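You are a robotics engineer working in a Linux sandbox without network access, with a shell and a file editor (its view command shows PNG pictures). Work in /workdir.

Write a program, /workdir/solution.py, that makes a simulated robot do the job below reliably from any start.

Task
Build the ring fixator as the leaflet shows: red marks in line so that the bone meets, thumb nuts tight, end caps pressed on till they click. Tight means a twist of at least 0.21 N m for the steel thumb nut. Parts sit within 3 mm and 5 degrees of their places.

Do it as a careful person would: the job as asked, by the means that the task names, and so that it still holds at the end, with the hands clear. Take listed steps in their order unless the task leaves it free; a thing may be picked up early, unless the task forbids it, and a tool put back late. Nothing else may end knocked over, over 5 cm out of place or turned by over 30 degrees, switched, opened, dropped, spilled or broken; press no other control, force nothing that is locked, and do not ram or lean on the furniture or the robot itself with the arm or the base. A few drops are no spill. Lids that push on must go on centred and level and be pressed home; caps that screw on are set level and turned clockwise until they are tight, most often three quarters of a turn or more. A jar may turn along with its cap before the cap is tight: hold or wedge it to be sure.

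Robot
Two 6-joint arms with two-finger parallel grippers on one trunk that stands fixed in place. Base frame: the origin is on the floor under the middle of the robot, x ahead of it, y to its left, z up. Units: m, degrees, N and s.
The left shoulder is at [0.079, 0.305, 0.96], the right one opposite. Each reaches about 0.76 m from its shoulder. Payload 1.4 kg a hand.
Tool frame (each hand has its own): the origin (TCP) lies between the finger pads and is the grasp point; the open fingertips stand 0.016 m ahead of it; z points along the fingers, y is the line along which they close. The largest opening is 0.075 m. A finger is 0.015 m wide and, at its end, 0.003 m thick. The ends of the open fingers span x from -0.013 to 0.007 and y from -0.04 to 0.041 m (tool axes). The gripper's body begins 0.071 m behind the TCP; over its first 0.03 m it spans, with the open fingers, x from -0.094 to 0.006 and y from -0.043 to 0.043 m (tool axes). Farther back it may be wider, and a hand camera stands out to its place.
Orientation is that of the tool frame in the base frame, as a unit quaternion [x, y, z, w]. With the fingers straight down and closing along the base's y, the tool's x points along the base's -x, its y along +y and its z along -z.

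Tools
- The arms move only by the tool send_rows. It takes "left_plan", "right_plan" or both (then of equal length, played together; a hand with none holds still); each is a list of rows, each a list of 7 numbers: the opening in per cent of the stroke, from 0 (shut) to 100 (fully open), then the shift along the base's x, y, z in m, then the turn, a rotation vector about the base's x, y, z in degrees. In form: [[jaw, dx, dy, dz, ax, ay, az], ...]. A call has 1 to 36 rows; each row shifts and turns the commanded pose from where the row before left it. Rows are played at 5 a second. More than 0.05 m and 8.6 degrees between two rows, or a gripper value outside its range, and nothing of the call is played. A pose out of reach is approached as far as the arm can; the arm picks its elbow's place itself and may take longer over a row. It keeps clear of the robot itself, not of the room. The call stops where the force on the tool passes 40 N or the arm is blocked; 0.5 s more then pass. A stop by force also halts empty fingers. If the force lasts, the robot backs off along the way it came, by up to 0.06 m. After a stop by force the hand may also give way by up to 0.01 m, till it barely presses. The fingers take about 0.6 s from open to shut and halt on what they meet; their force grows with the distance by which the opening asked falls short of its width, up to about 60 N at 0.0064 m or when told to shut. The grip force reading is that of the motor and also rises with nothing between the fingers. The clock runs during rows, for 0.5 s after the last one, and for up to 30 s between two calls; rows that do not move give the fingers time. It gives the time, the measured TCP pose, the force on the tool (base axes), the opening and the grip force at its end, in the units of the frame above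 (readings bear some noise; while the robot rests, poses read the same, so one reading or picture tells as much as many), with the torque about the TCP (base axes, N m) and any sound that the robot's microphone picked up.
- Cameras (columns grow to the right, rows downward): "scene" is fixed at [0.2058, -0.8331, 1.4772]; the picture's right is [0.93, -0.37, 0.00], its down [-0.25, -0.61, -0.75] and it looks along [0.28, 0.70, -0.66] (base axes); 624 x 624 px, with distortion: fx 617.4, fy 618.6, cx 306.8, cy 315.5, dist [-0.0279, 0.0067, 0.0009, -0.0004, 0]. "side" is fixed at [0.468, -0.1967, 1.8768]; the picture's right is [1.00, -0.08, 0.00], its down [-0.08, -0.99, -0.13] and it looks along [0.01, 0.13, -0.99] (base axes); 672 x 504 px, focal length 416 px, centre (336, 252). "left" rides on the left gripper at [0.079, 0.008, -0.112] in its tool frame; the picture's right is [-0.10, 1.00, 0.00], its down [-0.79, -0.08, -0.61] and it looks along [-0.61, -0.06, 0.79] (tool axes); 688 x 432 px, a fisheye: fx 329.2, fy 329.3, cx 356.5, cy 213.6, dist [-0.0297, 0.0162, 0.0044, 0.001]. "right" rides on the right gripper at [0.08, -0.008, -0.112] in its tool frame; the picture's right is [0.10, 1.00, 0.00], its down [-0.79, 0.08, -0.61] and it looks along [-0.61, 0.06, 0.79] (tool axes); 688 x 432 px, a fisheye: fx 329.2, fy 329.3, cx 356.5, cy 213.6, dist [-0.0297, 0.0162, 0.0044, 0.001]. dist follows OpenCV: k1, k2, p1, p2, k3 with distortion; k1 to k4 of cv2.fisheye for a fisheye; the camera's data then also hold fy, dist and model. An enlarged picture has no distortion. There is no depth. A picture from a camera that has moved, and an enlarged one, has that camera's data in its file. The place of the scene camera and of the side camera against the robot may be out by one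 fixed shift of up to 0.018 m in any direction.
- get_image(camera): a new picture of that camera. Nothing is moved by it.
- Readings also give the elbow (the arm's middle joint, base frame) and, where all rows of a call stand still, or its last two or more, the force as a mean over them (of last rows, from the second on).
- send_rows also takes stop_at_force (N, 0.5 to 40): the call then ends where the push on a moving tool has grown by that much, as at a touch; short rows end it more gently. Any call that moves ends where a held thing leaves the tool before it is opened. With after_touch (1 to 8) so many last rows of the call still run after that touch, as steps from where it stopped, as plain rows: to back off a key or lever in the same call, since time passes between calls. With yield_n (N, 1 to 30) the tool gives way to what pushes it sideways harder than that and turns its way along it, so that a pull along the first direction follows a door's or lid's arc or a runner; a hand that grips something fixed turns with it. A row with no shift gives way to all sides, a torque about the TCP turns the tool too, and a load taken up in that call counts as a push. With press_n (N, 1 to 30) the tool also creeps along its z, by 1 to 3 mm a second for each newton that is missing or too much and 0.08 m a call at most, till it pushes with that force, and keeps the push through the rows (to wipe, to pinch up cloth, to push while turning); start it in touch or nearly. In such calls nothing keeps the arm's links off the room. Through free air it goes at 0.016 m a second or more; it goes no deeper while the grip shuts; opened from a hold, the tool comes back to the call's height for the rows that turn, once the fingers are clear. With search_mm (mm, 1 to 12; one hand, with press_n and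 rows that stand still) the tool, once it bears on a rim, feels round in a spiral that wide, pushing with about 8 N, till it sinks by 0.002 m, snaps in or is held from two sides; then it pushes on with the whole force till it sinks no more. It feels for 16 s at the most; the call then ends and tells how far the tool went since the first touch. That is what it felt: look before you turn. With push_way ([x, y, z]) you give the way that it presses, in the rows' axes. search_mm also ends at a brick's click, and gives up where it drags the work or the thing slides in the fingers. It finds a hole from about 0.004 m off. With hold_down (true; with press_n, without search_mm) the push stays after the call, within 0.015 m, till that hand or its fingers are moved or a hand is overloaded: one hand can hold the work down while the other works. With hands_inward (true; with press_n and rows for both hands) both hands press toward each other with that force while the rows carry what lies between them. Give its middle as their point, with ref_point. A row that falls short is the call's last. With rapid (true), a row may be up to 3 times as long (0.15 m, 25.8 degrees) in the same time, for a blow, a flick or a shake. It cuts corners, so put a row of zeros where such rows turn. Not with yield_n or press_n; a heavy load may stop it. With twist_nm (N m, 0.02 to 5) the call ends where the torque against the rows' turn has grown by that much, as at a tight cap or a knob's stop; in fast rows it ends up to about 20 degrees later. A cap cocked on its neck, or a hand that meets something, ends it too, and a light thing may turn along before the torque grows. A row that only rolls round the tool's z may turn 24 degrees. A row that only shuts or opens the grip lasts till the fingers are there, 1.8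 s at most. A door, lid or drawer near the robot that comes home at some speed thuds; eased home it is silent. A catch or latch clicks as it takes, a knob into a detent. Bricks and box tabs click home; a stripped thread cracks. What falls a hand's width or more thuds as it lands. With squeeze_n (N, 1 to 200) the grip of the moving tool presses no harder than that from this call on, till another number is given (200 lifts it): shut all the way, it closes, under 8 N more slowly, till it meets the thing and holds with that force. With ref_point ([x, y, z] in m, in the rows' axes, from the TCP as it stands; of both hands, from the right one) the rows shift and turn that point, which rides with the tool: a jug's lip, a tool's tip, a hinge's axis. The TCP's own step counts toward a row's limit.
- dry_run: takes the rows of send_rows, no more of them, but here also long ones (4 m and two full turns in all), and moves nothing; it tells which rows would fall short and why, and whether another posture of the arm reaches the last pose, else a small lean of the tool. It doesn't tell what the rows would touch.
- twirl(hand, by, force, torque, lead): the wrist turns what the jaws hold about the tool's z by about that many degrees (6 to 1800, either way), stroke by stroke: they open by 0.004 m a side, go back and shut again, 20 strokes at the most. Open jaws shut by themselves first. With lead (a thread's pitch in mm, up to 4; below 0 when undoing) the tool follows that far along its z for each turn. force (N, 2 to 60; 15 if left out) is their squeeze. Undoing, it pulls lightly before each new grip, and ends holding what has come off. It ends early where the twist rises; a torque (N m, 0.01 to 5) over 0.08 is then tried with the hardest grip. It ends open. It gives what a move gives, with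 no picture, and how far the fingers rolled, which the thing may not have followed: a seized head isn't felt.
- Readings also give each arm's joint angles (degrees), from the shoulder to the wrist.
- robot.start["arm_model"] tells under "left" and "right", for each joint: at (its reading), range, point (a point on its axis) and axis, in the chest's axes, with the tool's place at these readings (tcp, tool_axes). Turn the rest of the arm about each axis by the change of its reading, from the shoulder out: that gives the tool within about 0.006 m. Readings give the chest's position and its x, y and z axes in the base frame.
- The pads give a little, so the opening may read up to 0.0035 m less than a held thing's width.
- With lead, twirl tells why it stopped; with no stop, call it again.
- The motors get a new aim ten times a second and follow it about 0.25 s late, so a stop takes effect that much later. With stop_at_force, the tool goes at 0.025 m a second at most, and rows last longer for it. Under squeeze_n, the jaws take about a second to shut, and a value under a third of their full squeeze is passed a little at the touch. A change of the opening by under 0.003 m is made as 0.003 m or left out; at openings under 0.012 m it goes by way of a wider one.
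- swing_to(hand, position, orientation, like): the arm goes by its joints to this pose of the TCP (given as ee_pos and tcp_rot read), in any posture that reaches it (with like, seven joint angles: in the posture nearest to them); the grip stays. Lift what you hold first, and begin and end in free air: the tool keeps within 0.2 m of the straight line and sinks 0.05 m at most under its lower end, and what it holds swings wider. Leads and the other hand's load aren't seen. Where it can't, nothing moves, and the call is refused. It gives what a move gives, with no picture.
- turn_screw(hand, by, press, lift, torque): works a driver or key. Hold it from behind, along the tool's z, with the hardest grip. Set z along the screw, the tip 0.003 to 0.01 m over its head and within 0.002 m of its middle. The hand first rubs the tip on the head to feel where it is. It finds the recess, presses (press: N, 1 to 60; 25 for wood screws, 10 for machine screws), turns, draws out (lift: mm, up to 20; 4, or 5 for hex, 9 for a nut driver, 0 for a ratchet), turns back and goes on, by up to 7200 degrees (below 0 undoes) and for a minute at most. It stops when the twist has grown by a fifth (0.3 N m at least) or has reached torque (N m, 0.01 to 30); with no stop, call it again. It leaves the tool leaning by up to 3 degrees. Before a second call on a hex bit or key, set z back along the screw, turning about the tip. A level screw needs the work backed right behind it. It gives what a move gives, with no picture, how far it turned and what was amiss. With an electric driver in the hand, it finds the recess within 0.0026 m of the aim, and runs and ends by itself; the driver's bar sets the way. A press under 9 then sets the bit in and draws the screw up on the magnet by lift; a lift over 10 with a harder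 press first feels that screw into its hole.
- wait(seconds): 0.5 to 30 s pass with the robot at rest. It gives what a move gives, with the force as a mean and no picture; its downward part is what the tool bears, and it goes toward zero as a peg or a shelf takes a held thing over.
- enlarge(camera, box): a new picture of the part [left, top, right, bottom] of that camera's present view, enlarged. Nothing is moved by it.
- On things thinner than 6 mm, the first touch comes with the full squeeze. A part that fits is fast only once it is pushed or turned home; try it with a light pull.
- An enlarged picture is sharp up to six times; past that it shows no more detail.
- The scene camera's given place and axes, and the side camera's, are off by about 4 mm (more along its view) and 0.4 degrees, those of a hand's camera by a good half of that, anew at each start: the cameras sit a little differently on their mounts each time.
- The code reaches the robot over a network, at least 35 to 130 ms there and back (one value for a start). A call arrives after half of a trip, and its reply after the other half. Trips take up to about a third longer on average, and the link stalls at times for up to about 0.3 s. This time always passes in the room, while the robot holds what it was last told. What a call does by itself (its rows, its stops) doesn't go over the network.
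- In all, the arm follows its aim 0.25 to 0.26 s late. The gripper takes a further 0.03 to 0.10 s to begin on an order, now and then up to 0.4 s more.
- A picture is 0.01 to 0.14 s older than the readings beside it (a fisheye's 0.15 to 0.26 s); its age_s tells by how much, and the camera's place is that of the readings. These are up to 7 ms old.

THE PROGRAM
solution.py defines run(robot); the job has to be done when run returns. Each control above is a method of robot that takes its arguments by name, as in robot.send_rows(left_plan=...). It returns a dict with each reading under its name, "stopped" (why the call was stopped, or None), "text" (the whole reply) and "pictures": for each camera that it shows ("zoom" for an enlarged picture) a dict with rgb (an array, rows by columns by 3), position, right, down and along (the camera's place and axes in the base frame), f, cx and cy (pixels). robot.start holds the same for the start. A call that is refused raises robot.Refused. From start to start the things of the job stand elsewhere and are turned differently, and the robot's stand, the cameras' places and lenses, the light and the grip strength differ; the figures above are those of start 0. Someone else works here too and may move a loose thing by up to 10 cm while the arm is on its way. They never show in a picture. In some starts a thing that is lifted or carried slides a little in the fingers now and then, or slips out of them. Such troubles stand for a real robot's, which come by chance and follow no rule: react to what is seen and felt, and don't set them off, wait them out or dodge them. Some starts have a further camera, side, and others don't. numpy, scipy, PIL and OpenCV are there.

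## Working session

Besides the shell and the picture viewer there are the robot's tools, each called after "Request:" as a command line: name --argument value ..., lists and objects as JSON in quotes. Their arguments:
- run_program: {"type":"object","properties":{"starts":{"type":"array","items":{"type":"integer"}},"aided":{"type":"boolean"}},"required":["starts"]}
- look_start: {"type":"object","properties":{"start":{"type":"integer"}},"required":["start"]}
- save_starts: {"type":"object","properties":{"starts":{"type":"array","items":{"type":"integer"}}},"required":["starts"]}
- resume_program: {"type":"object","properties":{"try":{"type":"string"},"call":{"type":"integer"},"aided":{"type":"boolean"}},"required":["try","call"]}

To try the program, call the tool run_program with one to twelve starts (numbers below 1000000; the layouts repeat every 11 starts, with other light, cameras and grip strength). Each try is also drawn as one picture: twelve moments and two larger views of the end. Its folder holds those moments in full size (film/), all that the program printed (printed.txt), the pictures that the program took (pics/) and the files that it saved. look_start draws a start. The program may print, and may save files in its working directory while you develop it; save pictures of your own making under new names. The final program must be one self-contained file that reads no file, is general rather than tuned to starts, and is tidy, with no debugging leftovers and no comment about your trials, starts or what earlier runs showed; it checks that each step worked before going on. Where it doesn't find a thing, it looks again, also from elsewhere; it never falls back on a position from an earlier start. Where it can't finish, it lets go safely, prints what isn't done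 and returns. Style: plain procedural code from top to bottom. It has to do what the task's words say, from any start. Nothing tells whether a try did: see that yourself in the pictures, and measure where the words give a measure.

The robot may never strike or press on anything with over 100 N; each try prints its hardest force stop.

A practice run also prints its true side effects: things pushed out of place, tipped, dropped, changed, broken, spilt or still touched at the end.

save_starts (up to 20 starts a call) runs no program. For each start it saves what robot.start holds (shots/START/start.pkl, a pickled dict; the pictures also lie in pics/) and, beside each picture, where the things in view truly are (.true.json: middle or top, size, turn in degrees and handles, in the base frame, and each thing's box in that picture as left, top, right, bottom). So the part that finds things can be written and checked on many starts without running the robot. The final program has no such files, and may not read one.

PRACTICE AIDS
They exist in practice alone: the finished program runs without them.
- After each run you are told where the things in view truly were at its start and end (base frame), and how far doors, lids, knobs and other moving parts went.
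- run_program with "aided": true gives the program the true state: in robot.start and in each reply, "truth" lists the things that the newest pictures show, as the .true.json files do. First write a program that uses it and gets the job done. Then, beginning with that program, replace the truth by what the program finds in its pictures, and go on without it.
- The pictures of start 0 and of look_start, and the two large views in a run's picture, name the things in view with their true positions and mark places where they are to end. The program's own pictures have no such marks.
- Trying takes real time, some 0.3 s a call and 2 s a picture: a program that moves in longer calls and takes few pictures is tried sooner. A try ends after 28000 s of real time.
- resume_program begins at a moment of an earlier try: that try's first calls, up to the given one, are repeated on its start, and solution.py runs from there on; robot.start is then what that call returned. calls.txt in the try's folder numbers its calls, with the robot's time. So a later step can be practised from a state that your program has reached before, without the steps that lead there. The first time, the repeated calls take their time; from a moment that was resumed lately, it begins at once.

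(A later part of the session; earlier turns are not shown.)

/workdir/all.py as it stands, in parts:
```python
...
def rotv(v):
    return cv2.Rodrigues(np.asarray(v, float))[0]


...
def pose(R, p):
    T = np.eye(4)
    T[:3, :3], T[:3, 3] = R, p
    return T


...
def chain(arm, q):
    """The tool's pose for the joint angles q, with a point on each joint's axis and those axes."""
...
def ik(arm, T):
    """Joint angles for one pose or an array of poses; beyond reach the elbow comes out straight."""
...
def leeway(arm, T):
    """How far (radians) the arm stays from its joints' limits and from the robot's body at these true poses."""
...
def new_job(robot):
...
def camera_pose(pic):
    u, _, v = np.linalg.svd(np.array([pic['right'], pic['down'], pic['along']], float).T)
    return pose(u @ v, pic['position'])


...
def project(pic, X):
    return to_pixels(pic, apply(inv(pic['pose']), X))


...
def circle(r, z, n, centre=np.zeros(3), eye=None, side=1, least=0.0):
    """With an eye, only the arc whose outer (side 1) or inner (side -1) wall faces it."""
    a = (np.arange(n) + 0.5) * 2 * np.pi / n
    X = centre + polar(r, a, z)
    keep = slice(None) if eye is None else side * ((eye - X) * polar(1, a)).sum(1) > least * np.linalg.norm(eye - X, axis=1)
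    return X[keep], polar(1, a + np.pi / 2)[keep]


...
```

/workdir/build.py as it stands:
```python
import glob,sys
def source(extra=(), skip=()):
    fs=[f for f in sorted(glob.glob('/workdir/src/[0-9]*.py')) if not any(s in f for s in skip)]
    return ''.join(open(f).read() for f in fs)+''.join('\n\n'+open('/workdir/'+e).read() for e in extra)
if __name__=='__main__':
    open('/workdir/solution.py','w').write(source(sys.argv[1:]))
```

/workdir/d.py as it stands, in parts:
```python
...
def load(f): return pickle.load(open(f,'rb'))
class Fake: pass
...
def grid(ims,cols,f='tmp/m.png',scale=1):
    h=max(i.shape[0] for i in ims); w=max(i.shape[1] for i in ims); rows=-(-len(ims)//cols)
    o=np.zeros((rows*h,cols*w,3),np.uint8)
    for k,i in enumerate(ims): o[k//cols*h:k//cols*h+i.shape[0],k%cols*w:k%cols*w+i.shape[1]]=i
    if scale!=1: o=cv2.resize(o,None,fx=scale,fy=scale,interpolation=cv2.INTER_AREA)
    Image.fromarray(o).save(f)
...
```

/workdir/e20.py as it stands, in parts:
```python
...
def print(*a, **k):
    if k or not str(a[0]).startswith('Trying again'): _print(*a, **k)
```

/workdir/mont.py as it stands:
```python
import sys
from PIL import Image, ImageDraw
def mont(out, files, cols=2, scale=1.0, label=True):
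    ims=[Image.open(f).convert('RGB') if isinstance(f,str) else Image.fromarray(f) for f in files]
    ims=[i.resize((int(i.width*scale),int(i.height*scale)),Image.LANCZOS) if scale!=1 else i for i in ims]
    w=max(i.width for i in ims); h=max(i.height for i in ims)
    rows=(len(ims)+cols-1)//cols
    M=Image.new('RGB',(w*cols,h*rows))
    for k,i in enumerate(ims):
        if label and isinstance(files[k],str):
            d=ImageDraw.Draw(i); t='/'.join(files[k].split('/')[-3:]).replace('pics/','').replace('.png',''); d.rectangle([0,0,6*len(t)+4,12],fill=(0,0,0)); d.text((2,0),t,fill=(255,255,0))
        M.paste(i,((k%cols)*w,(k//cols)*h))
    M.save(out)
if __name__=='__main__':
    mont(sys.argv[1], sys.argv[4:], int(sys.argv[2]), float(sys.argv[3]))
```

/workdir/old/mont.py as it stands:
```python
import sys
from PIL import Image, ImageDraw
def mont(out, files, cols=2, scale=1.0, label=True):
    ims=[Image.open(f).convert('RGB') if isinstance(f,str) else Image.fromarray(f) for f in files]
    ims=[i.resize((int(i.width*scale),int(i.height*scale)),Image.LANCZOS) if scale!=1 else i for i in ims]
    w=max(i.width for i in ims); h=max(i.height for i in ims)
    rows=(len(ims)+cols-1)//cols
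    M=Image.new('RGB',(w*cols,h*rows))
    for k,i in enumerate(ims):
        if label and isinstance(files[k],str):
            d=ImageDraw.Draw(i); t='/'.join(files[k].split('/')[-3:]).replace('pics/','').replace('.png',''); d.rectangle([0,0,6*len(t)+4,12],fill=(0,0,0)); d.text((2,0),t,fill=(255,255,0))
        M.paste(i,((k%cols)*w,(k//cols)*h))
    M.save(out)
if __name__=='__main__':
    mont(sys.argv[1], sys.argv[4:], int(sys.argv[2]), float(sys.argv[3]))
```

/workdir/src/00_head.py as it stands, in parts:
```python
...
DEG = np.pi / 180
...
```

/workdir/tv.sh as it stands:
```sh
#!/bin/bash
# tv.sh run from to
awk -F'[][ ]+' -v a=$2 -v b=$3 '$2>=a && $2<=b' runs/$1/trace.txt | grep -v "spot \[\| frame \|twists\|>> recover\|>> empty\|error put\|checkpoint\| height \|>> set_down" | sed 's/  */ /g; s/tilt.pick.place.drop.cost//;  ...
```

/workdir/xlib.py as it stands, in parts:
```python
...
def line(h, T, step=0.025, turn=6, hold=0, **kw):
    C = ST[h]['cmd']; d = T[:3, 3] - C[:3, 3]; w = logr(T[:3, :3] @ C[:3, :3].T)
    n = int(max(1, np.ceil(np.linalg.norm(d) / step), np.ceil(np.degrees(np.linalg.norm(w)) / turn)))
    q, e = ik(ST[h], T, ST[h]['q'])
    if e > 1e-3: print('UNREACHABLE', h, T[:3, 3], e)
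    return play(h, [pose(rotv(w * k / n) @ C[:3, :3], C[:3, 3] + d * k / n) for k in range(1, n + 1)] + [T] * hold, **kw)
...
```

```bash
cd /workdir && cat runs/029_start65/printed.txt | head -30; ./tv.sh 029_start65 100 260 200
```

```text
built
calls 1074 clock 2023.5
[101 170s] surveyed True
[101 170s] pick short spacer left [0.4792 0.6374 0.7453]  [35. 30. -12. 37. -0.]
[103 177s] locate 0.86 [-0.8 -1.8 1.5] colour 1.00
[107 183s] locate 0.91 [-0.2 -0.4 0.8] colour 1.00
[109 186s] picked op 13.9
[109 186s] SLIP at row 6
[110 191s] HEARD: thud
[110 191s] !! Mishap in play: the part has slipped out of the fingers
[113 194s] >> look_again
[117 201s] surveyed True
[117 201s] pick short spacer left [0.4782 0.6371 0.7453]  [35. 30. -12. 37. -0.]
[119 206s] locate 0.84 [-0.5 -1.8 1.3] colour 1.00
[124 215s] locate 0.88 [-0.2 -0.6 1.1] colour 1.00
[126 218s] picked op 13.9
[128 223s] hold 0.87 [-0.7 -0.2 0.2] mm [0.6 0.1 -0. ] deg op 13.9
[134 232s] lined up [0. -0.8 2.5] mm [0. 0.2 -0.1] deg
[135 234s] hole True rubs 0 [-2.1 0.6 -6.5]
[142 244s] slid [-2.4 0.3 -107.1] of 107.8 F [-0.1 -0.1 0.4] Tq [0.03 -0.01 0.02] op 13.9
[147 250s] >> way_to_stand short spacer left lean 92 tilt -40 pick 3 place 66 drop 0 cost 3.2 goal [0.4 0.04 0.737] lean 0
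[147 250s] pick short spacer left [0.4895 0.6323 0.7501]  [-40. 3. 66. 0. 3.]
[149 259s] locate 0.82 [-1.3 -4.6 3.3] colour 0.83
[154 268s] !! Unseen in locate: the short spacer is not where it was
[154 268s] locate 0.63 [0. 0. 0.] colour 0.42
[156 271s] picked op 13.9
[157 277s] STOPPED: stopped in row 29 (left hand): the force on the tool passed its limit at 40 N (the readings are from after the stop); the commanded pose is now the measured one
[157 277s] !! Mishap in play: the left arm was stopped (stopped in row 29 (left hand): the force on the tool passed its limit at 40 N (the readings are from after the stop); the commanded pose is now 
[157 277s] >> put_aside
[159 285s] hold 1.0 [-1.1 0.4 1.1] mm [0.2 0.3 0. ] deg op 13.6
[161 289s] unsettled [-0.6 -1.1 -0.4]
[165 295s] slid [1.5 1.2 0.7] of 4.0 F [-1.5 0.1 5.3] Tq [-0.04 0.02 -0.04] op 13.6
[168 299s] >> look_again
[172 309s] surveyed True
[172 309s] pick short spacer left [0.3987 0.2801 0.7453]  [35. 69. -36. 37. -0.]
[174 314s] locate 0.92 [4.7 3.4 -7.5] colour 1.00
[177 319s] locate 0.81 [-0. -0.4 0.5] colour 1.00
[179 322s] picked op 14.6
[181 327s] hold 0.88 [0.3 -0. 0.6] mm [0.1 0.2 -0. ] deg op 14.6
[186 334s] lined up [0.6 0.1 4.4] mm [-0. -0.2 -0.2] deg
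[187 336s] hole True rubs 0 [-0.9 1. -5.6]
[194 346s] slid [-0.7 1.5 -108.7] of 107.8 F [1. 0.7 0.6] Tq [0.02 0.04 0.05] op 14.6
[199 352s] >> way_to_stand None
[199 352s] >> way_to_clear short spacer left lean 91 tilt -70 pick 24 place -120 drop 0 cost 3.1 goal [0.35 0.023 0.745] lean 90
[199 352s] pick short spacer left [0.4309 0.6302 0.7506]  [-70. 24. -120. 0. 3.]
[201 362s] locate 0.7 [3. -4.1 1. ] colour 0.88
[206 372s] unsettled [-0.1 0.3 -1.3]
[207 372s] locate 0.62 [-3.3 0.5 2.2] colour 0.88
[211 379s] picked op 13.9
[213 386s] hold 0.97 [-1.1 0.8 2.5] mm [-0. -0.4 -0. ] deg op 13.9
[219 397s] slid [-0.9 0.2 1.1] of 4.0 F [0.1 0.5 7. ] Tq [-0.11 0.16 -0.09] op 13.9
[222 401s] pick short spacer left [0.3491 0.0229 0.7464]  [55. 60. -36. 5. -2.]
[225 410s] locate 0.99 [0.5 1.3 -5.7] colour 1.00
[226 411s] STOPPED: stopped in row 4 (left hand): the arm was blocked; the commanded pose is now the measured one
[226 411s] !! Mishap in play: the left arm was stopped (stopped in row 4 (left hand): the arm was blocked; the commanded pose is now the measured one)
[226 411s] >> look_again
[231 426s] surveyed True
[231 426s] pick short spacer left [0.3499 0.0226 0.7506]  [55. 60. -36. 5. -2.]
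[234 440s] locate 0.93 [-0.6 1.6 -9.9] colour 1.00
[234 440s] !! Mishap in grasp: the short spacer has been shifted
[234 440s] >> look_again
[239 455s] surveyed True
[239 455s] pick short spacer left [0.3504 0.0221 0.7506]  [55. 60. -36. 5. 2.]
[241 469s] STOPPED: stopped in row 24 (left hand): the arm was blocked (forearm on something outside); the commanded pose is now the measured one
[241 469s] !! Mishap in play: the left arm was stopped (stopped in row 24 (left hand): the arm was blocked (forearm on something outside); the commanded pose is now the measured one)
[241 469s] >> look_again
[246 483s] surveyed True
[246 483s] pick short spacer left [0.3501 0.0227 0.7507]  [55. -120. -36. 5. 3.]
[249 499s] locate 0.86 [0.6 3. -5.4] colour 1.00
[255 512s] unsettled [0.1 0.1 -2.1]
[256 512s] locate 0.83 [-0.5 -0.6 0.5] colour 1.00
[260 520s] unsettled [-1.9 1.5 -3.9]
```

```bash
cd /workdir && cat lg.py tr.py show.py d.py
```

```text
import pickle,sys,numpy as np
np.set_printoptions(precision=1,suppress=True,linewidth=200)
run,hand,a,b=sys.argv[1],sys.argv[2],int(sys.argv[3]),int(sys.argv[4])
for n,nm,kw,r in pickle.load(open('runs/'+run+'/log.pkl','rb')):
    if a<=n<=b and hand+'_ee_pos' in r and nm=='send_rows':
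        rows=np.array(kw.get(hand+'_plan',np.zeros((0,7))))
        print(n,len(rows),'d',(rows[:,1:4].sum(0)*1000),'p',np.array(r[hand+'_ee_pos'])*1000,'q',np.array(r[hand+'_joint angles']),'F',r[hand+'_force'],'op',round(r[hand+'_opening']*1000,1),r['stopped'] or '',r.get('heard',''))
import pickle,sys
run=sys.argv[1]; name=sys.argv[2]; a,b=int(sys.argv[3]),int(sys.argv[4]); last=set()
for n,nm,kw,r in pickle.load(open(run+'/log.pkl','rb')):
    if a<=n<=b:
        for t in r.get('truth',[]):
            k=(t['name'],tuple(t['centre']),t['tilt'],t['yaw'])
            if name in t['name'] and k not in last: last.add(k); print(n,nm,k,t['foot_top_z'],t['size'])
from d import *
import sys
ims=[]
for f in sys.argv[3:]:
    pic,job,ex=lp(f); im=pic['rgb'].copy()
    for u,v in ex.get('uv',[]): cv2.circle(im,(int(round(u*16)),int(round(v*16))),14,(255,0,255),-1,cv2.LINE_AA,4)
    cv2.putText(im,f[5:-4]+' %.2f'%ex.get('share',0),(4,16),0,0.6,(255,255,0),2,cv2.LINE_AA); ims.append(im)
grid(ims,int(sys.argv[1]),scale=float(sys.argv[2]))
import build as B_,pickle,json,glob,time,os
exec(compile(B_.source(),'all.py','exec')); open('/workdir/all.py','w').write(B_.source())
from mont import mont
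from PIL import Image
np.set_printoptions(precision=4, suppress=True, linewidth=200)
def load(f): return pickle.load(open(f,'rb'))
class Fake: pass
KIND={'short spacer':'short spacer','long spacer':'long spacer','blue fixator ring':'blue ring','gold fixator ring':'gold ring','steel collar':'collar','steel thumb nut':'thumb nut','end cap':'end cap'}
def truth_things(tr):
    out=[]; base=None
    for t in tr:
        c=np.array(t['centre'])
        if t['name']=='fixator base': base=upright([c[0],c[1],t['foot_top_z'][0]],(t['yaw']+90)*DEG); continue
        if t['name'] not in KIND: continue
        k=KIND[t['name']]; z=t['foot_top_z'][0]+PARTS[k]['hang']
        out.append(dict(kind=k,pose=upright([c[0],c[1],z],(t['yaw']+90)*DEG),placed=False,rod=None))
    for k in ('thumb nut','end cap'):
        L=[t for t in out if t['kind']==k]; C=[t for t in out if t['kind']=='collar']
        if len(L)==2 and len(C)==3: out.append(dict(kind=k,pose=shifted(L[1]['pose'],C[2]['pose'][:3,3]-C[1]['pose'][:3,3]),placed=False,rod=None))
    return base,out
def truth_job(s):
    r=Fake(); r.start=load('shots/%d/start.pkl'%s); job=new_job(r); best=[]
    for f in glob.glob('shots/%d/pics/*.true.json'%s):
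        t=json.load(open(f))['things']
        if len(t)>len(best): best=t
    job['base'],job['things']=truth_things(best); job['table']=0.74
    job['stands']=[t['pose'].copy() for t in job['things'] if 'ring' in t['kind']]
    return job
def lp(f):
    pic,job,extra=load(f)
    if 'png' in pic: pic['rgb']=cv2.imdecode(pic['png'],-1); pic['covered']=cv2.imdecode(pic['cov'],-1)
    pic['soft']=cv2.GaussianBlur(np.sqrt(pic['rgb'].astype(np.float32)/255+0.02),(0,0),0.8)
    return pic,job,extra
def draw(pic,T,edges,im=None,col=(255,0,255),k=1):
    im=cv2.resize(pic['rgb'],None,fx=k,fy=k,interpolation=cv2.INTER_CUBIC) if im is None else im
    X,uv,n=image_edges(pic,inv(pic['pose'])@T,edges)
    for u,v in uv: cv2.circle(im,(int(round(((u+.5)*k-.5)*16)),int(round(((v+.5)*k-.5)*16))),14,col,-1,cv2.LINE_AA,4)
    return im
def outline(pic,im=None):
    im=pic['rgb'].copy() if im is None else im
    cv2.drawContours(im,cv2.findContours(pic['covered'],cv2.RETR_LIST,cv2.CHAIN_APPROX_NONE)[0],-1,(0,255,255),1); return im
def grid(ims,cols,f='tmp/m.png',scale=1):
    h=max(i.shape[0] for i in ims); w=max(i.shape[1] for i in ims); rows=-(-len(ims)//cols)
    o=np.zeros((rows*h,cols*w,3),np.uint8)
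    for k,i in enumerate(ims): o[k//cols*h:k//cols*h+i.shape[0],k%cols*w:k%cols*w+i.shape[1]]=i
    if scale!=1: o=cv2.resize(o,None,fx=scale,fy=scale,interpolation=cv2.INTER_AREA)
    Image.fromarray(o).save(f)
def unsoft(v): return np.uint8(np.clip(v**2-0.02,0,1)*255)
class Replay:
    """Plays a try's replies back, whatever is asked."""
    Refused=KeyError
    def __init__(s,run):
        s.run=run; s.log=load(run+'/log.pkl'); s.i=0
        s.files=sorted(f for f in glob.glob(run+'/pics/*.png') if not os.path.basename(f).startswith('000')); s.k=0
        s.start=load(run+'/start.pkl') if os.path.exists(run+'/start.pkl') else None
    def pic(s,f):
        p={k:(np.array(v) if isinstance(v,list) else v) for k,v in json.load(open(f[:-4]+'.json')).items()}
        p['rgb']=np.array(Image.open(f).convert('RGB')); return p
    def __getattr__(s,name):
        def call(**kw):
            n,nm,k,r=s.log[s.i]; s.i+=1
            assert nm==name,(n,nm,name)
            r=dict(r)
            if name in('get_image','enlarge'):
                f=s.files[s.k]; s.k+=1; r['pictures']={os.path.basename(f)[4:-4]:s.pic(f)}
            return r
        return call
```

```bash
cd /workdir && cat > t49.py <<'E'
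from d import *
import sys
run,hand,n0=sys.argv[1],sys.argv[2],int(sys.argv[3])
log=load('runs/%s/log.pkl'%run)
job=load(sorted(glob.glob('runs/%s/p_*hold*.pkl'%run))[0])[1]
arm=job['arms'][hand]
prev=[r for n,nm,k,r in log if n<n0 and hand+'_ee_pos' in r][-1]
n,nm,k,r=[x for x in log if x[0]==n0][0]
T=pose(Rotation.from_quat(prev[hand+'_tcp_rot']).as_matrix(),prev[hand+'_ee_pos'])
print('root',arm['root'],'base',job['base'][:3,3])
for i,row in enumerate(k[hand+'_plan']):
    T=pose(rotv(np.array(row[4:])*DEG)@T[:3,:3],T[:3,3]+row[1:4])
    q=ik(arm,T); _,pts,_=chain(arm,q)
    print(i+1,T[:3,3].round(3),(q/DEG).round(0),'elbow',pts[2].round(3),'w1',pts[3].round(3),'w2',pts[4].round(3), round(leeway(arm,T)/DEG))
print({a:b for a,b in r.items() if hand in a or a=='stopped'})
E
python3 t49.py 029_start65 left 157; python3 t49.py 029_start65 left 226;python3 t49.py 029_start65 left 241
```

```text
root [0.0599 0.3    0.9599] base [0.5409 0.1971 0.7373]
1 [0.485 0.626 0.798] [44. 45. 95.  0. 29. 34.] elbow [0.21  0.444 1.146] w1 [0.357 0.585 0.998] w2 [0.391 0.618 0.942] 36
2 [0.485 0.626 0.832] [44. 41. 93.  6. 29. 34.] elbow [0.2   0.434 1.159] w1 [0.357 0.585 1.033] w2 [0.391 0.618 0.976] 36
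3 [0.485 0.626 0.867] [44. 38. 90. 12. 29. 34.] elbow [0.191 0.425 1.169] w1 [0.357 0.585 1.067] w2 [0.391 0.618 1.011] 36
4 [0.485 0.626 0.901] [44. 35. 86. 19. 29. 34.] elbow [0.183 0.418 1.177] w1 [0.357 0.585 1.101] w2 [0.391 0.618 1.045] 36
5 [0.485 0.626 0.935] [44. 33. 81. 26. 29. 34.] elbow [0.178 0.413 1.182] w1 [0.357 0.585 1.136] w2 [0.391 0.618 1.079] 36
6 [0.494 0.603 0.946] [42. 32. 79. 30. 29. 30.] elbow [0.181 0.408 1.183] w1 [0.367 0.574 1.15 ] w2 [0.402 0.605 1.092] 38
7 [0.503 0.57  0.947] [39. 33. 77. 34. 30. 25.] elbow [0.186 0.402 1.182] w1 [0.382 0.558 1.155] w2 [0.416 0.586 1.095] 41
8 [0.511 0.537 0.949] [36. 33. 76. 37. 30. 19.] elbow [0.192 0.395 1.182] w1 [0.395 0.542 1.159] w2 [0.429 0.566 1.097] 44
9 [0.517 0.503 0.95 ] [33. 33. 75. 40. 31. 14.] elbow [0.197 0.388 1.182] w1 [0.408 0.524 1.162] w2 [0.441 0.545 1.099] 45
10 [0.521 0.469 0.951] [30. 33. 75. 43. 31.  8.] elbow [0.202 0.381 1.181] w1 [0.421 0.506 1.164] w2 [0.452 0.523 1.099] 42
11 [0.523 0.434 0.952] [27. 33. 74. 46. 32.  3.] elbow [0.207 0.374 1.181] w1 [0.432 0.486 1.165] w2 [0.462 0.501 1.099] 39
12 [0.523 0.4   0.954] [23. 33. 74. 49. 33. -3.] elbow [0.212 0.366 1.18 ] w1 [0.443 0.466 1.166] w2 [0.47  0.478 1.098] 36
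13 [0.52  0.366 0.955] [20. 34. 73. 51. 33. -9.] elbow [0.216 0.357 1.18 ] w1 [0.452 0.444 1.166] w2 [0.478 0.453 1.097] 34
14 [0.516 0.332 0.956] [ 17.  34.  73.  54.  34. -15.] elbow [0.22  0.348 1.179] w1 [0.46  0.421 1.165] w2 [0.484 0.428 1.095] 31
15 [0.51  0.298 0.958] [ 13.  34.  73.  56.  35. -21.] elbow [0.223 0.339 1.179] w1 [0.468 0.398 1.164] w2 [0.488 0.403 1.093] 29
16 [0.502 0.264 0.959] [ 10.  34.  73.  59.  35. -27.] elbow [0.226 0.329 1.178] w1 [0.474 0.373 1.162] w2 [0.491 0.376 1.09 ] 26
17 [0.493 0.231 0.961] [  6.  34.  73.  61.  36. -33.] elbow [0.228 0.319 1.178] w1 [0.478 0.347 1.159] w2 [0.492 0.349 1.086] 24
18 [0.481 0.199 0.962] [  3.  35.  74.  63.  37. -40.] elbow [0.23  0.308 1.177] w1 [0.481 0.321 1.156] w2 [0.492 0.321 1.083] 22
19 [0.468 0.167 0.964] [ -1.  35.  74.  66.  37. -46.] elbow [0.232 0.297 1.176] w1 [0.483 0.293 1.153] w2 [0.489 0.293 1.08 ] 19
20 [0.453 0.137 0.965] [ -5.  35.  74.  68.  38. -53.] elbow [0.232 0.286 1.175] w1 [0.482 0.265 1.15 ] w2 [0.485 0.265 1.076] 17
21 [0.436 0.108 0.967] [ -9.  36.  74.  71.  39. -60.] elbow [0.232 0.274 1.175] w1 [0.48  0.237 1.147] w2 [0.479 0.237 1.073] 14
22 [0.419 0.081 0.969] [-12.  36.  74.  73.  39. -67.] elbow [0.231 0.262 1.174] w1 [0.475 0.209 1.144] w2 [0.471 0.21  1.071] 12
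23 [0.4   0.057 0.97 ] [-16.  36.  75.  76.  40. -73.] elbow [0.229 0.251 1.173] w1 [0.469 0.181 1.142] w2 [0.461 0.184 1.069] 9
24 [0.394 0.049 0.947] [-17.  37.  78.  72.  40. -76.] elbow [0.232 0.246 1.17 ] w1 [0.467 0.173 1.118] w2 [0.458 0.176 1.045] 13
25 [0.394 0.049 0.913] [-17.  39.  83.  65.  40. -76.] elbow [0.239 0.244 1.164] w1 [0.467 0.173 1.084] w2 [0.458 0.176 1.01 ] 20
26 [0.394 0.049 0.878] [-17.  42.  86.  59.  40. -76.] elbow [0.249 0.241 1.155] w1 [0.467 0.173 1.049] w2 [0.458 0.176 0.976] 26
27 [0.394 0.049 0.844] [-17.  46.  88.  53.  40. -76.] elbow [0.26  0.237 1.144] w1 [0.467 0.173 1.015] w2 [0.458 0.176 0.942] 32
28 [0.394 0.049 0.81 ] [-17.  50.  90.  48.  40. -76.] elbow [0.273 0.233 1.129] w1 [0.467 0.173 0.981] w2 [0.458 0.176 0.907] 37
29 [0.394 0.049 0.792] [-17.  52.  90.  45.  40. -76.] elbow [0.279 0.231 1.121] w1 [0.467 0.173 0.963] w2 [0.458 0.176 0.89 ] 40
30 [0.394 0.049 0.792] [-17.  52.  90.  45.  40. -76.] elbow [0.279 0.231 1.121] w1 [0.467 0.173 0.963] w2 [0.458 0.176 0.89 ] 40
31 [0.394 0.049 0.792] [-17.  52.  90.  45.  40. -76.] elbow [0.279 0.231 1.121] w1 [0.467 0.173 0.963] w2 [0.458 0.176 0.89 ] 40
{'stopped': 'stopped in row 29 (left hand): the force on the tool passed its limit at 40 N (the readings are from after the stop); the commanded pose is now the measured one', 'left_ee_pos': [0.3969, 0.0522, 0.8427], 'left_tcp_rot': [-0.474, 0.813, -0.191, -0.281], 'left_force': [-1.1, 0.7, 0.7], 'left_torque': [0.01, -0.04, 0.01], 'left_opening': 0.0136, 'left_grip_force': 59.8, 'left_joint angles': [17.1, 46.0, 0.0, 88.0, 53.0, 50.8, 75.0], 'left_elbow': [0.261, 0.2381, 1.1429], "left joints allow a turn about the tool's z of": [200.0, -40.0], 'stopped in row 29 (left hand)': 'the force on the tool passed its limit at 40 N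 (the readings are from after the stop); the commanded pose is now the measured one'}
root [0.0599 0.3    0.9599] base [0.5409 0.1971 0.7373]
1 [0.379 0.053 0.823] [-19.  43.  95.  45.  34. -71.] elbow [0.249 0.234 1.153] w1 [0.445 0.166 1.01 ] w2 [0.441 0.167 0.936] 40
2 [0.378 0.055 0.814] [-19.  44.  95.  45.  34. -71.] elbow [0.254 0.234 1.149] w1 [0.447 0.167 1.001] w2 [0.442 0.169 0.927] 40
3 [0.378 0.057 0.81 ] [-19.  45.  95.  44.  34. -70.] elbow [0.256 0.233 1.146] w1 [0.448 0.168 0.996] w2 [0.442 0.17  0.922] 41
4 [0.378 0.057 0.81 ] [-19.  45.  95.  44.  34. -70.] elbow [0.256 0.233 1.146] w1 [0.448 0.168 0.996] w2 [0.442 0.17  0.922] 41
5 [0.377 0.055 0.808] [-19.  45.  95.  44.  34. -71.] elbow [0.256 0.232 1.146] w1 [0.447 0.167 0.994] w2 [0.441 0.169 0.92 ] 41
6 [0.376 0.054 0.806] [-19.  45.  96.  43.  34. -71.] elbow [0.257 0.232 1.145] w1 [0.446 0.166 0.992] w2 [0.44  0.168 0.918] 42
7 [0.376 0.054 0.804] [-19.  46.  96.  43.  34. -71.] elbow [0.257 0.231 1.145] w1 [0.445 0.165 0.99 ] w2 [0.44  0.167 0.916] 42
8 [0.376 0.054 0.802] [-19.  46.  96.  43.  34. -71.] elbow [0.258 0.231 1.144] w1 [0.445 0.165 0.988] w2 [0.44  0.167 0.914] 42
{'stopped': 'stopped in row 4 (left hand): the arm was blocked; the commanded pose is now the measured one', 'left_ee_pos': [0.3855, 0.0491, 0.8289], 'left_tcp_rot': [-0.414, 0.86, -0.205, -0.216], 'left_force': [0.5, -0.5, 0.0], 'left_torque': [-0.01, 0.0, 0.01], 'left_opening': 0.0298, 'left_grip_force': 0.0, 'left_joint angles': [19.3, 42.4, 0.0, 94.9, 43.8, 55.3, 70.4], 'left_elbow': [0.2472, 0.2339, 1.1549], "left joints allow a turn about the tool's z of": [200.0, -40.0], 'the left forearm leant on something, up to 31 N': '', 'stopped in row 4 (left hand)': 'the arm was blocked; the commanded pose is now the measured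 one'}
root [0.0599 0.3    0.9599] base [0.5409 0.1971 0.7373]
1 [0.154 0.576 0.967] [ 69.   4. 103.  63.  -3.   2.] elbow [0.073 0.335 1.223] w1 [0.163 0.57  1.211] w2 [0.168 0.583 1.138] 19
2 [0.186 0.563 0.964] [ 64.   5. 101.  64.  -1.  -3.] elbow [0.08  0.341 1.223] w1 [0.19  0.567 1.209] w2 [0.195 0.578 1.135] 20
3 [0.216 0.547 0.962] [ 59.   7. 100.  65.   1.  -7.] elbow [0.087 0.345 1.222] w1 [0.216 0.561 1.206] w2 [0.221 0.569 1.132] 20
4 [0.245 0.528 0.959] [ 54.   9.  99.  66.   3. -11.] elbow [0.095 0.348 1.221] w1 [0.242 0.552 1.202] w2 [0.247 0.558 1.129] 19
5 [0.271 0.507 0.957] [ 49.  10.  98.  67.   5. -15.] elbow [0.104 0.351 1.22 ] w1 [0.268 0.541 1.198] w2 [0.271 0.545 1.124] 18
6 [0.295 0.482 0.954] [ 44.  12.  98.  68.   7. -19.] elbow [0.113 0.352 1.218] w1 [0.292 0.527 1.193] w2 [0.295 0.53  1.12 ] 17
7 [0.317 0.455 0.952] [ 39.  13.  97.  68.   9. -23.] elbow [0.123 0.352 1.217] w1 [0.316 0.511 1.188] w2 [0.318 0.512 1.114] 16
8 [0.336 0.427 0.949] [ 34.  15.  96.  69.  11. -27.] elbow [0.133 0.35  1.215] w1 [0.339 0.492 1.183] w2 [0.339 0.492 1.109] 16
9 [0.352 0.397 0.947] [ 30.  17.  95.  70.  13. -31.] elbow [0.143 0.347 1.213] w1 [0.36  0.47  1.176] w2 [0.359 0.469 1.102] 15
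10 [0.365 0.365 0.944] [ 25.  18.  95.  70.  15. -36.] elbow [0.154 0.343 1.211] w1 [0.38  0.447 1.17 ] w2 [0.376 0.445 1.096] 15
11 [0.375 0.332 0.942] [ 20.  20.  94.  70.  17. -40.] elbow [0.164 0.337 1.208] w1 [0.397 0.421 1.163] w2 [0.392 0.419 1.089] 15
12 [0.382 0.299 0.939] [ 15.  22.  93.  71.  19. -44.] elbow [0.173 0.33  1.205] w1 [0.412 0.393 1.156] w2 [0.405 0.392 1.082] 14
13 [0.386 0.265 0.937] [ 10.  23.  93.  71.  22. -48.] elbow [0.183 0.322 1.202] w1 [0.425 0.364 1.148] w2 [0.416 0.363 1.075] 14
14 [0.386 0.23  0.934] [  5.  25.  92.  71.  24. -52.] elbow [0.191 0.312 1.199] w1 [0.435 0.333 1.141] w2 [0.424 0.332 1.067] 14
15 [0.384 0.196 0.932] [  0.  27.  92.  71.  26. -56.] elbow [0.199 0.301 1.196] w1 [0.443 0.301 1.133] w2 [0.43  0.301 1.06 ] 13
16 [0.378 0.162 0.929] [ -5.  28.  91.  72.  28. -60.] elbow [0.205 0.288 1.192] w1 [0.447 0.269 1.125] w2 [0.433 0.27  1.052] 13
17 [0.369 0.129 0.927] [ -9.  30.  90.  72.  30. -64.] elbow [0.21  0.275 1.188] w1 [0.449 0.235 1.117] w2 [0.433 0.238 1.044] 13
18 [0.358 0.097 0.925] [-14.  32.  89.  72.  32. -68.] elbow [0.214 0.261 1.184] w1 [0.447 0.201 1.108] w2 [0.43  0.206 1.036] 13
19 [0.343 0.066 0.922] [-19.  33.  89.  72.  34. -72.] elbow [0.217 0.246 1.18 ] w1 [0.442 0.167 1.1  ] w2 [0.425 0.174 1.029] 13
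20 [0.341 0.061 0.893] [-20.  36.  92.  67.  35. -72.] elbow [0.225 0.24  1.173] w1 [0.442 0.162 1.07 ] w2 [0.424 0.169 0.998] 18
21 [0.341 0.061 0.858] [-20.  40.  95.  60.  35. -72.] elbow [0.237 0.236 1.163] w1 [0.442 0.162 1.035] w2 [0.424 0.169 0.964] 24
22 [0.341 0.061 0.824] [-20.  44.  96.  55.  35. -72.] elbow [0.251 0.231 1.151] w1 [0.442 0.162 1.001] w2 [0.424 0.169 0.93 ] 30
23 [0.341 0.061 0.79 ] [-20.  48.  97.  49.  35. -72.] elbow [0.265 0.226 1.135] w1 [0.442 0.162 0.967] w2 [0.424 0.169 0.895] 36
24 [0.341 0.061 0.772] [-20.  51.  97.  47.  35. -72.] elbow [0.272 0.223 1.126] w1 [0.442 0.162 0.95 ] w2 [0.424 0.169 0.878] 38
25 [0.341 0.061 0.772] [-20.  51.  97.  47.  35. -72.] elbow [0.272 0.223 1.126] w1 [0.442 0.162 0.95 ] w2 [0.424 0.169 0.878] 38
26 [0.341 0.061 0.772] [-20.  51.  97.  47.  35. -72.] elbow [0.272 0.223 1.126] w1 [0.442 0.162 0.95 ] w2 [0.424 0.169 0.878] 38
{'stopped': 'stopped in row 24 (left hand): the arm was blocked (forearm on something outside); the commanded pose is now the measured one', 'left_ee_pos': [0.3401, 0.0653, 0.8335], 'left_tcp_rot': [-0.453, 0.835, -0.117, -0.29], 'left_force': [0.1, -0.1, -0.3], 'left_torque': [0.0, 0.0, -0.01], 'left_opening': 0.036, 'left_grip_force': 0.2, 'left_joint angles': [19.5, 41.6, 0.0, 97.1, 55.6, 56.1, 72.0], 'left_elbow': [0.2439, 0.235, 1.157], "left joints allow a turn about the tool's z of": [200.0, -40.0], 'the left forearm leant on something, up to 14 N': '', 'stopped in row 24 (left hand)': 'the arm was blocked (forearm on something outside); the commanded pose is now the measured one'}
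```

```bash
cd /workdir && ls runs/029_start65/film | head -20 && cat > t50.py <<'E'
from d import *
import sys
ims=[]
for s in (0,2,5):
    r=Fake(); r.start=load('shots/%d/start.pkl'%s); job=new_job(r)
    for cam in ('scene',):
        p=r.start['pictures'][cam]; p=dict(p,pose=camera_pose(p)); k=3
        im=cv2.resize(p['rgb'],None,fx=k,fy=k,interpolation=cv2.INTER_CUBIC)
        for arm in job['arms'].values():
            q=ik(arm,arm['read']); T,pts,axes=chain(arm,q)
            for a,b in zip(pts[1:4],pts[2:5]): cv2.line(im,tuple((project(p,a)*k).astype(int)),tuple((project(p,b)*k).astype(int)),(255,0,0),1)
            for w in pts[3:5]:
                for t in np.arange(-0.1,0.051,0.02): cv2.circle(im,tuple((project(p,w+t*axes[4])*k).astype(int)),3,(255,255,0) if t<0 else (0,255,0),-1)
        arm=job['arms']['left']; c=(project(p,chain(arm,ik(arm,arm['read']))[1][4])*k).astype(int)
        ims.append(im[max(c[1]-300,0):c[1]+300,max(c[0]-300,0):c[0]+300])
grid(ims,3)
E
python3 t50.py
```

```text
00_0s.png
01_52s.png
02_103s.png
03_164s.png
04_264s.png
05_434s.png
06_715s.png
07_890s.png
08_1099s.png
09_1354s.png
10_1671s.png
11_2024s.png
```

View /workdir/tmp/m.png

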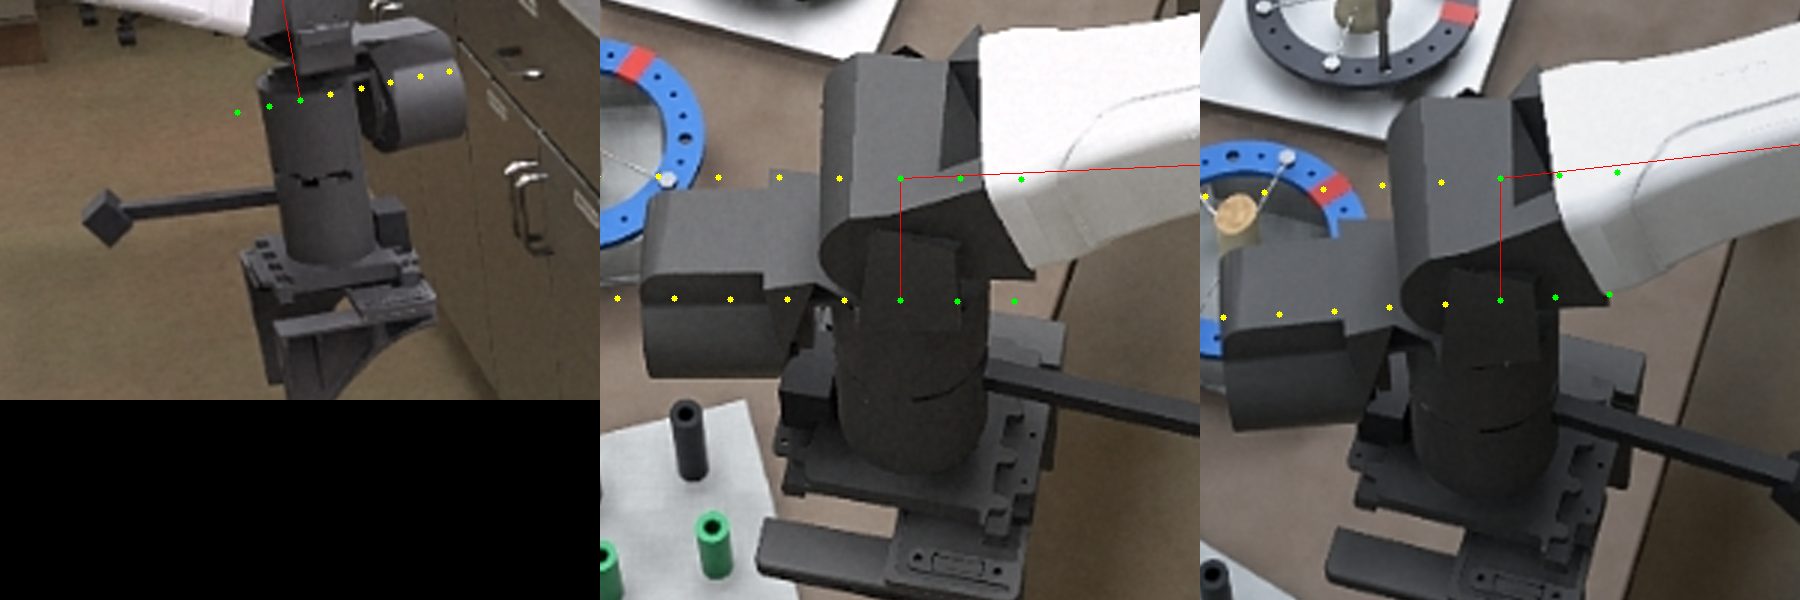

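```bash
cd /workdir && ./tv.sh 029_start66 820 1130 170
```

```text
[820 1446s] picked op 12.7
[820 1446s] SLIP at row 5
[821 1450s] HEARD: thud
[821 1450s] !! Mishap in play: the part has slipped out of the fingers
[824 1454s] >> look_again
[828 1462s] surveyed True
[828 1462s] pick end cap right [0.4781 -0.5057 0.75 ]  [35. -66. 21. 0. -2.]
[830 1468s] locate 0.75 [-2.2 -0.1 4.6] colour 0.88
[833 1472s] locate 0.77 [0.2 1.1 0.5] colour 0.88
[835 1475s] picked op 12.5
[837 1480s] hold 0.78 [0.9 0.7 -0.6] mm [0.1 0.1 0. ] deg op 12.5
[840 1484s] lined up [0.1 0.6 2.9] mm [0.2 -0. -0.1] deg
[852 1502s] hole False rubs 11 [3. -6.9 2.1]
[854 1504s] hold 0.73 [-0. 0.2 0.1] mm [0. -0. -0.] deg op 12.5
[857 1510s] unsettled [0.6 -0.6 1.6]
[858 1510s] lined up [0.1 0.1 2.6] mm [0.1 0.1 0. ] deg
[875 1535s] hole False rubs 16 [0.7 -6.1 1.4]
[877 1537s] hold 0.69 [0. -0. -0.] mm [0.1 -0. -0. ] deg op 12.5
[881 1543s] lined up [0.1 -0.8 5.4] mm [-0.3 -0. -0. ] deg
[898 1568s] hole False rubs 16 [0.4 -4.8 1.6]
[900 1570s] hold 0.68 [-0. 0. 0.] mm [0.2 0. 0. ] deg op 12.3
[903 1574s] lined up [0. -0.4 3.9] mm [-0.3 0.1 0.1] deg
[920 1599s] hole False rubs 16 [-0.4 -0.8 1.8]
[920 1599s] !! Mishap in put_on: the end cap does not go on
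[920 1599s] >> put_aside
[922 1605s] hold 0.71 [-0.5 1. 0.7] mm [-1.2 -0.6 0. ] deg op 12.3
[927 1614s] slid [0.5 0.4 4.3] of 4.0 F [-2.6 0.9 8.7] Tq [-0.02 0. -0.02] op 12.0
[945 1638s] >> look_again
[949 1647s] surveyed True
[949 1647s] pick end cap right [0.5228 -0.549 0.75 ]  [35. -87. -6. 0. -2.]
[951 1653s] locate 0.98 [-1.9 1.6 2.3] colour 1.00
[955 1660s] locate 0.98 [0.1 0.7 0.3] colour 1.00
[957 1663s] picked op 12.7
[959 1668s] hold 0.92 [1.2 0.5 2.4] mm [-0.3 -1.3 0. ] deg op 12.5
[963 1674s] lined up [-0. -0.6 2.1] mm [-0.1 -0. -0. ] deg
[964 1676s] hole True rubs 0 [-1.4 -0.4 -5.8]
[965 1678s] slid [-1.3 0. -9.9] of 9.0 F [1.5 0.7 1.3] Tq [0.01 0.05 -0.01] op 12.5
[970 1684s] HEARD: snap
[971 1686s] cap True force 17 [-0.6 -0. -11. ] F [0.1 -0.4 1.1] Tq [0.04 -0.05 0.04] op 12.5
[977 1692s] pick end cap right [0.3978 -0.4783 0.75 ]  [35. -96. 0. 0. -2.]
[979 1697s] locate 0.77 [0.6 -3.9 -3.8] colour 0.79
[983 1704s] locate 0.78 [0.7 1.9 0.9] colour 0.75
[986 1709s] picked op 12.0
[988 1714s] hold 0.68 [1.1 -0.3 -0.3] mm [-0.3 0.1 -0. ] deg op 12.0
[993 1720s] lined up [0.2 -0.7 3.5] mm [0. -0.2 0.2] deg
[1003 1735s] hole False rubs 9 [2.3 5.8 1.6]
[1005 1737s] hold 0.68 [0. 0.4 0.2] mm [-0.2 -0.1 -0. ] deg op 12.0
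[1007 1739s] lined up [0.5 0.1 2.8] mm [0.2 0.1 0.2] deg
[1012 1747s] hole False rubs 4 [-0.4 7.2 1.6]
[1014 1749s] hold 0.65 [-0. 0. 0.] mm [-0.1 0.1 -0. ] deg op 12.0
[1019 1757s] unsettled [1. 0. 0.5]
[1020 1757s] lined up [0.2 0.5 4.3] mm [0.1 -0.2 0.2] deg
[1030 1772s] hole False rubs 9 [1.8 6. 2.6]
[1032 1774s] hold 0.7 [-0. 0.5 0.4] mm [-0.6 0.1 -0. ] deg op 12.0
[1036 1780s] lined up [-0.5 -0.3 3. ] mm [0.2 0.1 -0.2] deg
[1046 1795s] hole False rubs 9 [6.3 9.1 -1.6]
[1046 1795s] !! Mishap in put_on: the end cap does not go on
[1046 1795s] >> put_aside
[1048 1800s] hold 0.72 [-0. -1.4 -1. ] mm [1.6 -0.2 0. ] deg op 12.0
[1050 1804s] unsettled [0.9 0.2 0.7]
[1053 1809s] slid [-1. -0.7 2.8] of 4.0 F [-2. 1.5 9.8] Tq [0.04 0.04 0.01] op 12.0
[1071 1833s] >> look_again
[1075 1842s] surveyed True
[1075 1842s] pick end cap right [0.3963 -0.3981 0.75 ]  [35. -84. 27. 0. -2.]
[1077 1846s] locate 0.79 [1.3 -3.1 -4.4] colour 0.79
[1081 1853s] locate 0.76 [0.2 1.7 0.1] colour 0.88
[1084 1858s] picked op 12.0
[1086 1863s] hold 0.67 [1. 0.4 0.3] mm [-0.1 0. 0. ] deg op 12.0
[1089 1867s] lined up [0.1 -0.8 4.7] mm [-0.3 -0.2 0.1] deg
[1094 1875s] hole False rubs 4 [-1.6 7.7 2.3]
[1096 1877s] hold 0.72 [0. -0.2 -0.1] mm [0.1 0.1 0. ] deg op 12.0
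[1102 1885s] lined up [-0.6 -0.1 3.6] mm [-0.1 0. 0.1] deg
[1112 1900s] hole False rubs 9 [6.6 3. 0.3]
[1114 1902s] hold 0.74 [0. -0.1 -0.1] mm [0.2 0. 0. ] deg op 12.0
[1116 1904s] lined up [-0.6 -0.6 2.6] mm [0.1 0.1 0. ] deg
```

```bash
cd /workdir/ && python3 tr.py runs/029_start66 "end cap" 815 1000 | head; R=runs/029_start66; python3 show.py 4 0.8 $R/p_0830_locate.pkl $R/p_0833_locate.pkl $R/p_0837_hold.pkl $R/p_0955_locate.pkl $R/p_0959_hold.pkl $R/p_0979_locate.pkl $R/p_0983_locate.pkl $R/p_0988_hold.pkl
```

```text
815 enlarge ('end cap', (0.469, -0.53, 0.756), 0, -101.0) [0.748, 0.764] [0.014, 0.014, 0.016]
815 enlarge ('end cap', (0.522, -0.544, 0.756), 0, -102.0) [0.748, 0.764] [0.014, 0.014, 0.016]
820 send_rows ('end cap', (0.468, -0.529, 0.774), 1, -101.0) [0.766, 0.782] [0.014, 0.014, 0.016]
821 send_rows ('end cap', (0.476, -0.502, 0.756), 180, 78.0) [0.748, 0.764] [0.014, 0.014, 0.016]
834 send_rows ('end cap', (0.476, -0.502, 0.756), 180, 80.0) [0.748, 0.764] [0.014, 0.014, 0.016]
835 send_rows ('end cap', (0.475, -0.501, 0.775), 180, 80.0) [0.767, 0.783] [0.014, 0.014, 0.016]
836 send_rows ('end cap', (0.591, -0.097, 0.929), 179, 166.0) [0.921, 0.937] [0.014, 0.014, 0.016]
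838 send_rows ('end cap', (0.593, -0.098, 0.921), 179, 167.0) [0.913, 0.929] [0.014, 0.014, 0.016]
839 send_rows ('end cap', (0.593, -0.1, 0.921), 179, 167.0) [0.913, 0.929] [0.014, 0.014, 0.016]
841 send_rows ('end cap', (0.593, -0.1, 0.921), 179, 166.0) [0.913, 0.929] [0.014, 0.014, 0.016]Exception ignored on flushing sys.stdout:
BrokenPipeError: [Errno 32] Broken pipe
```

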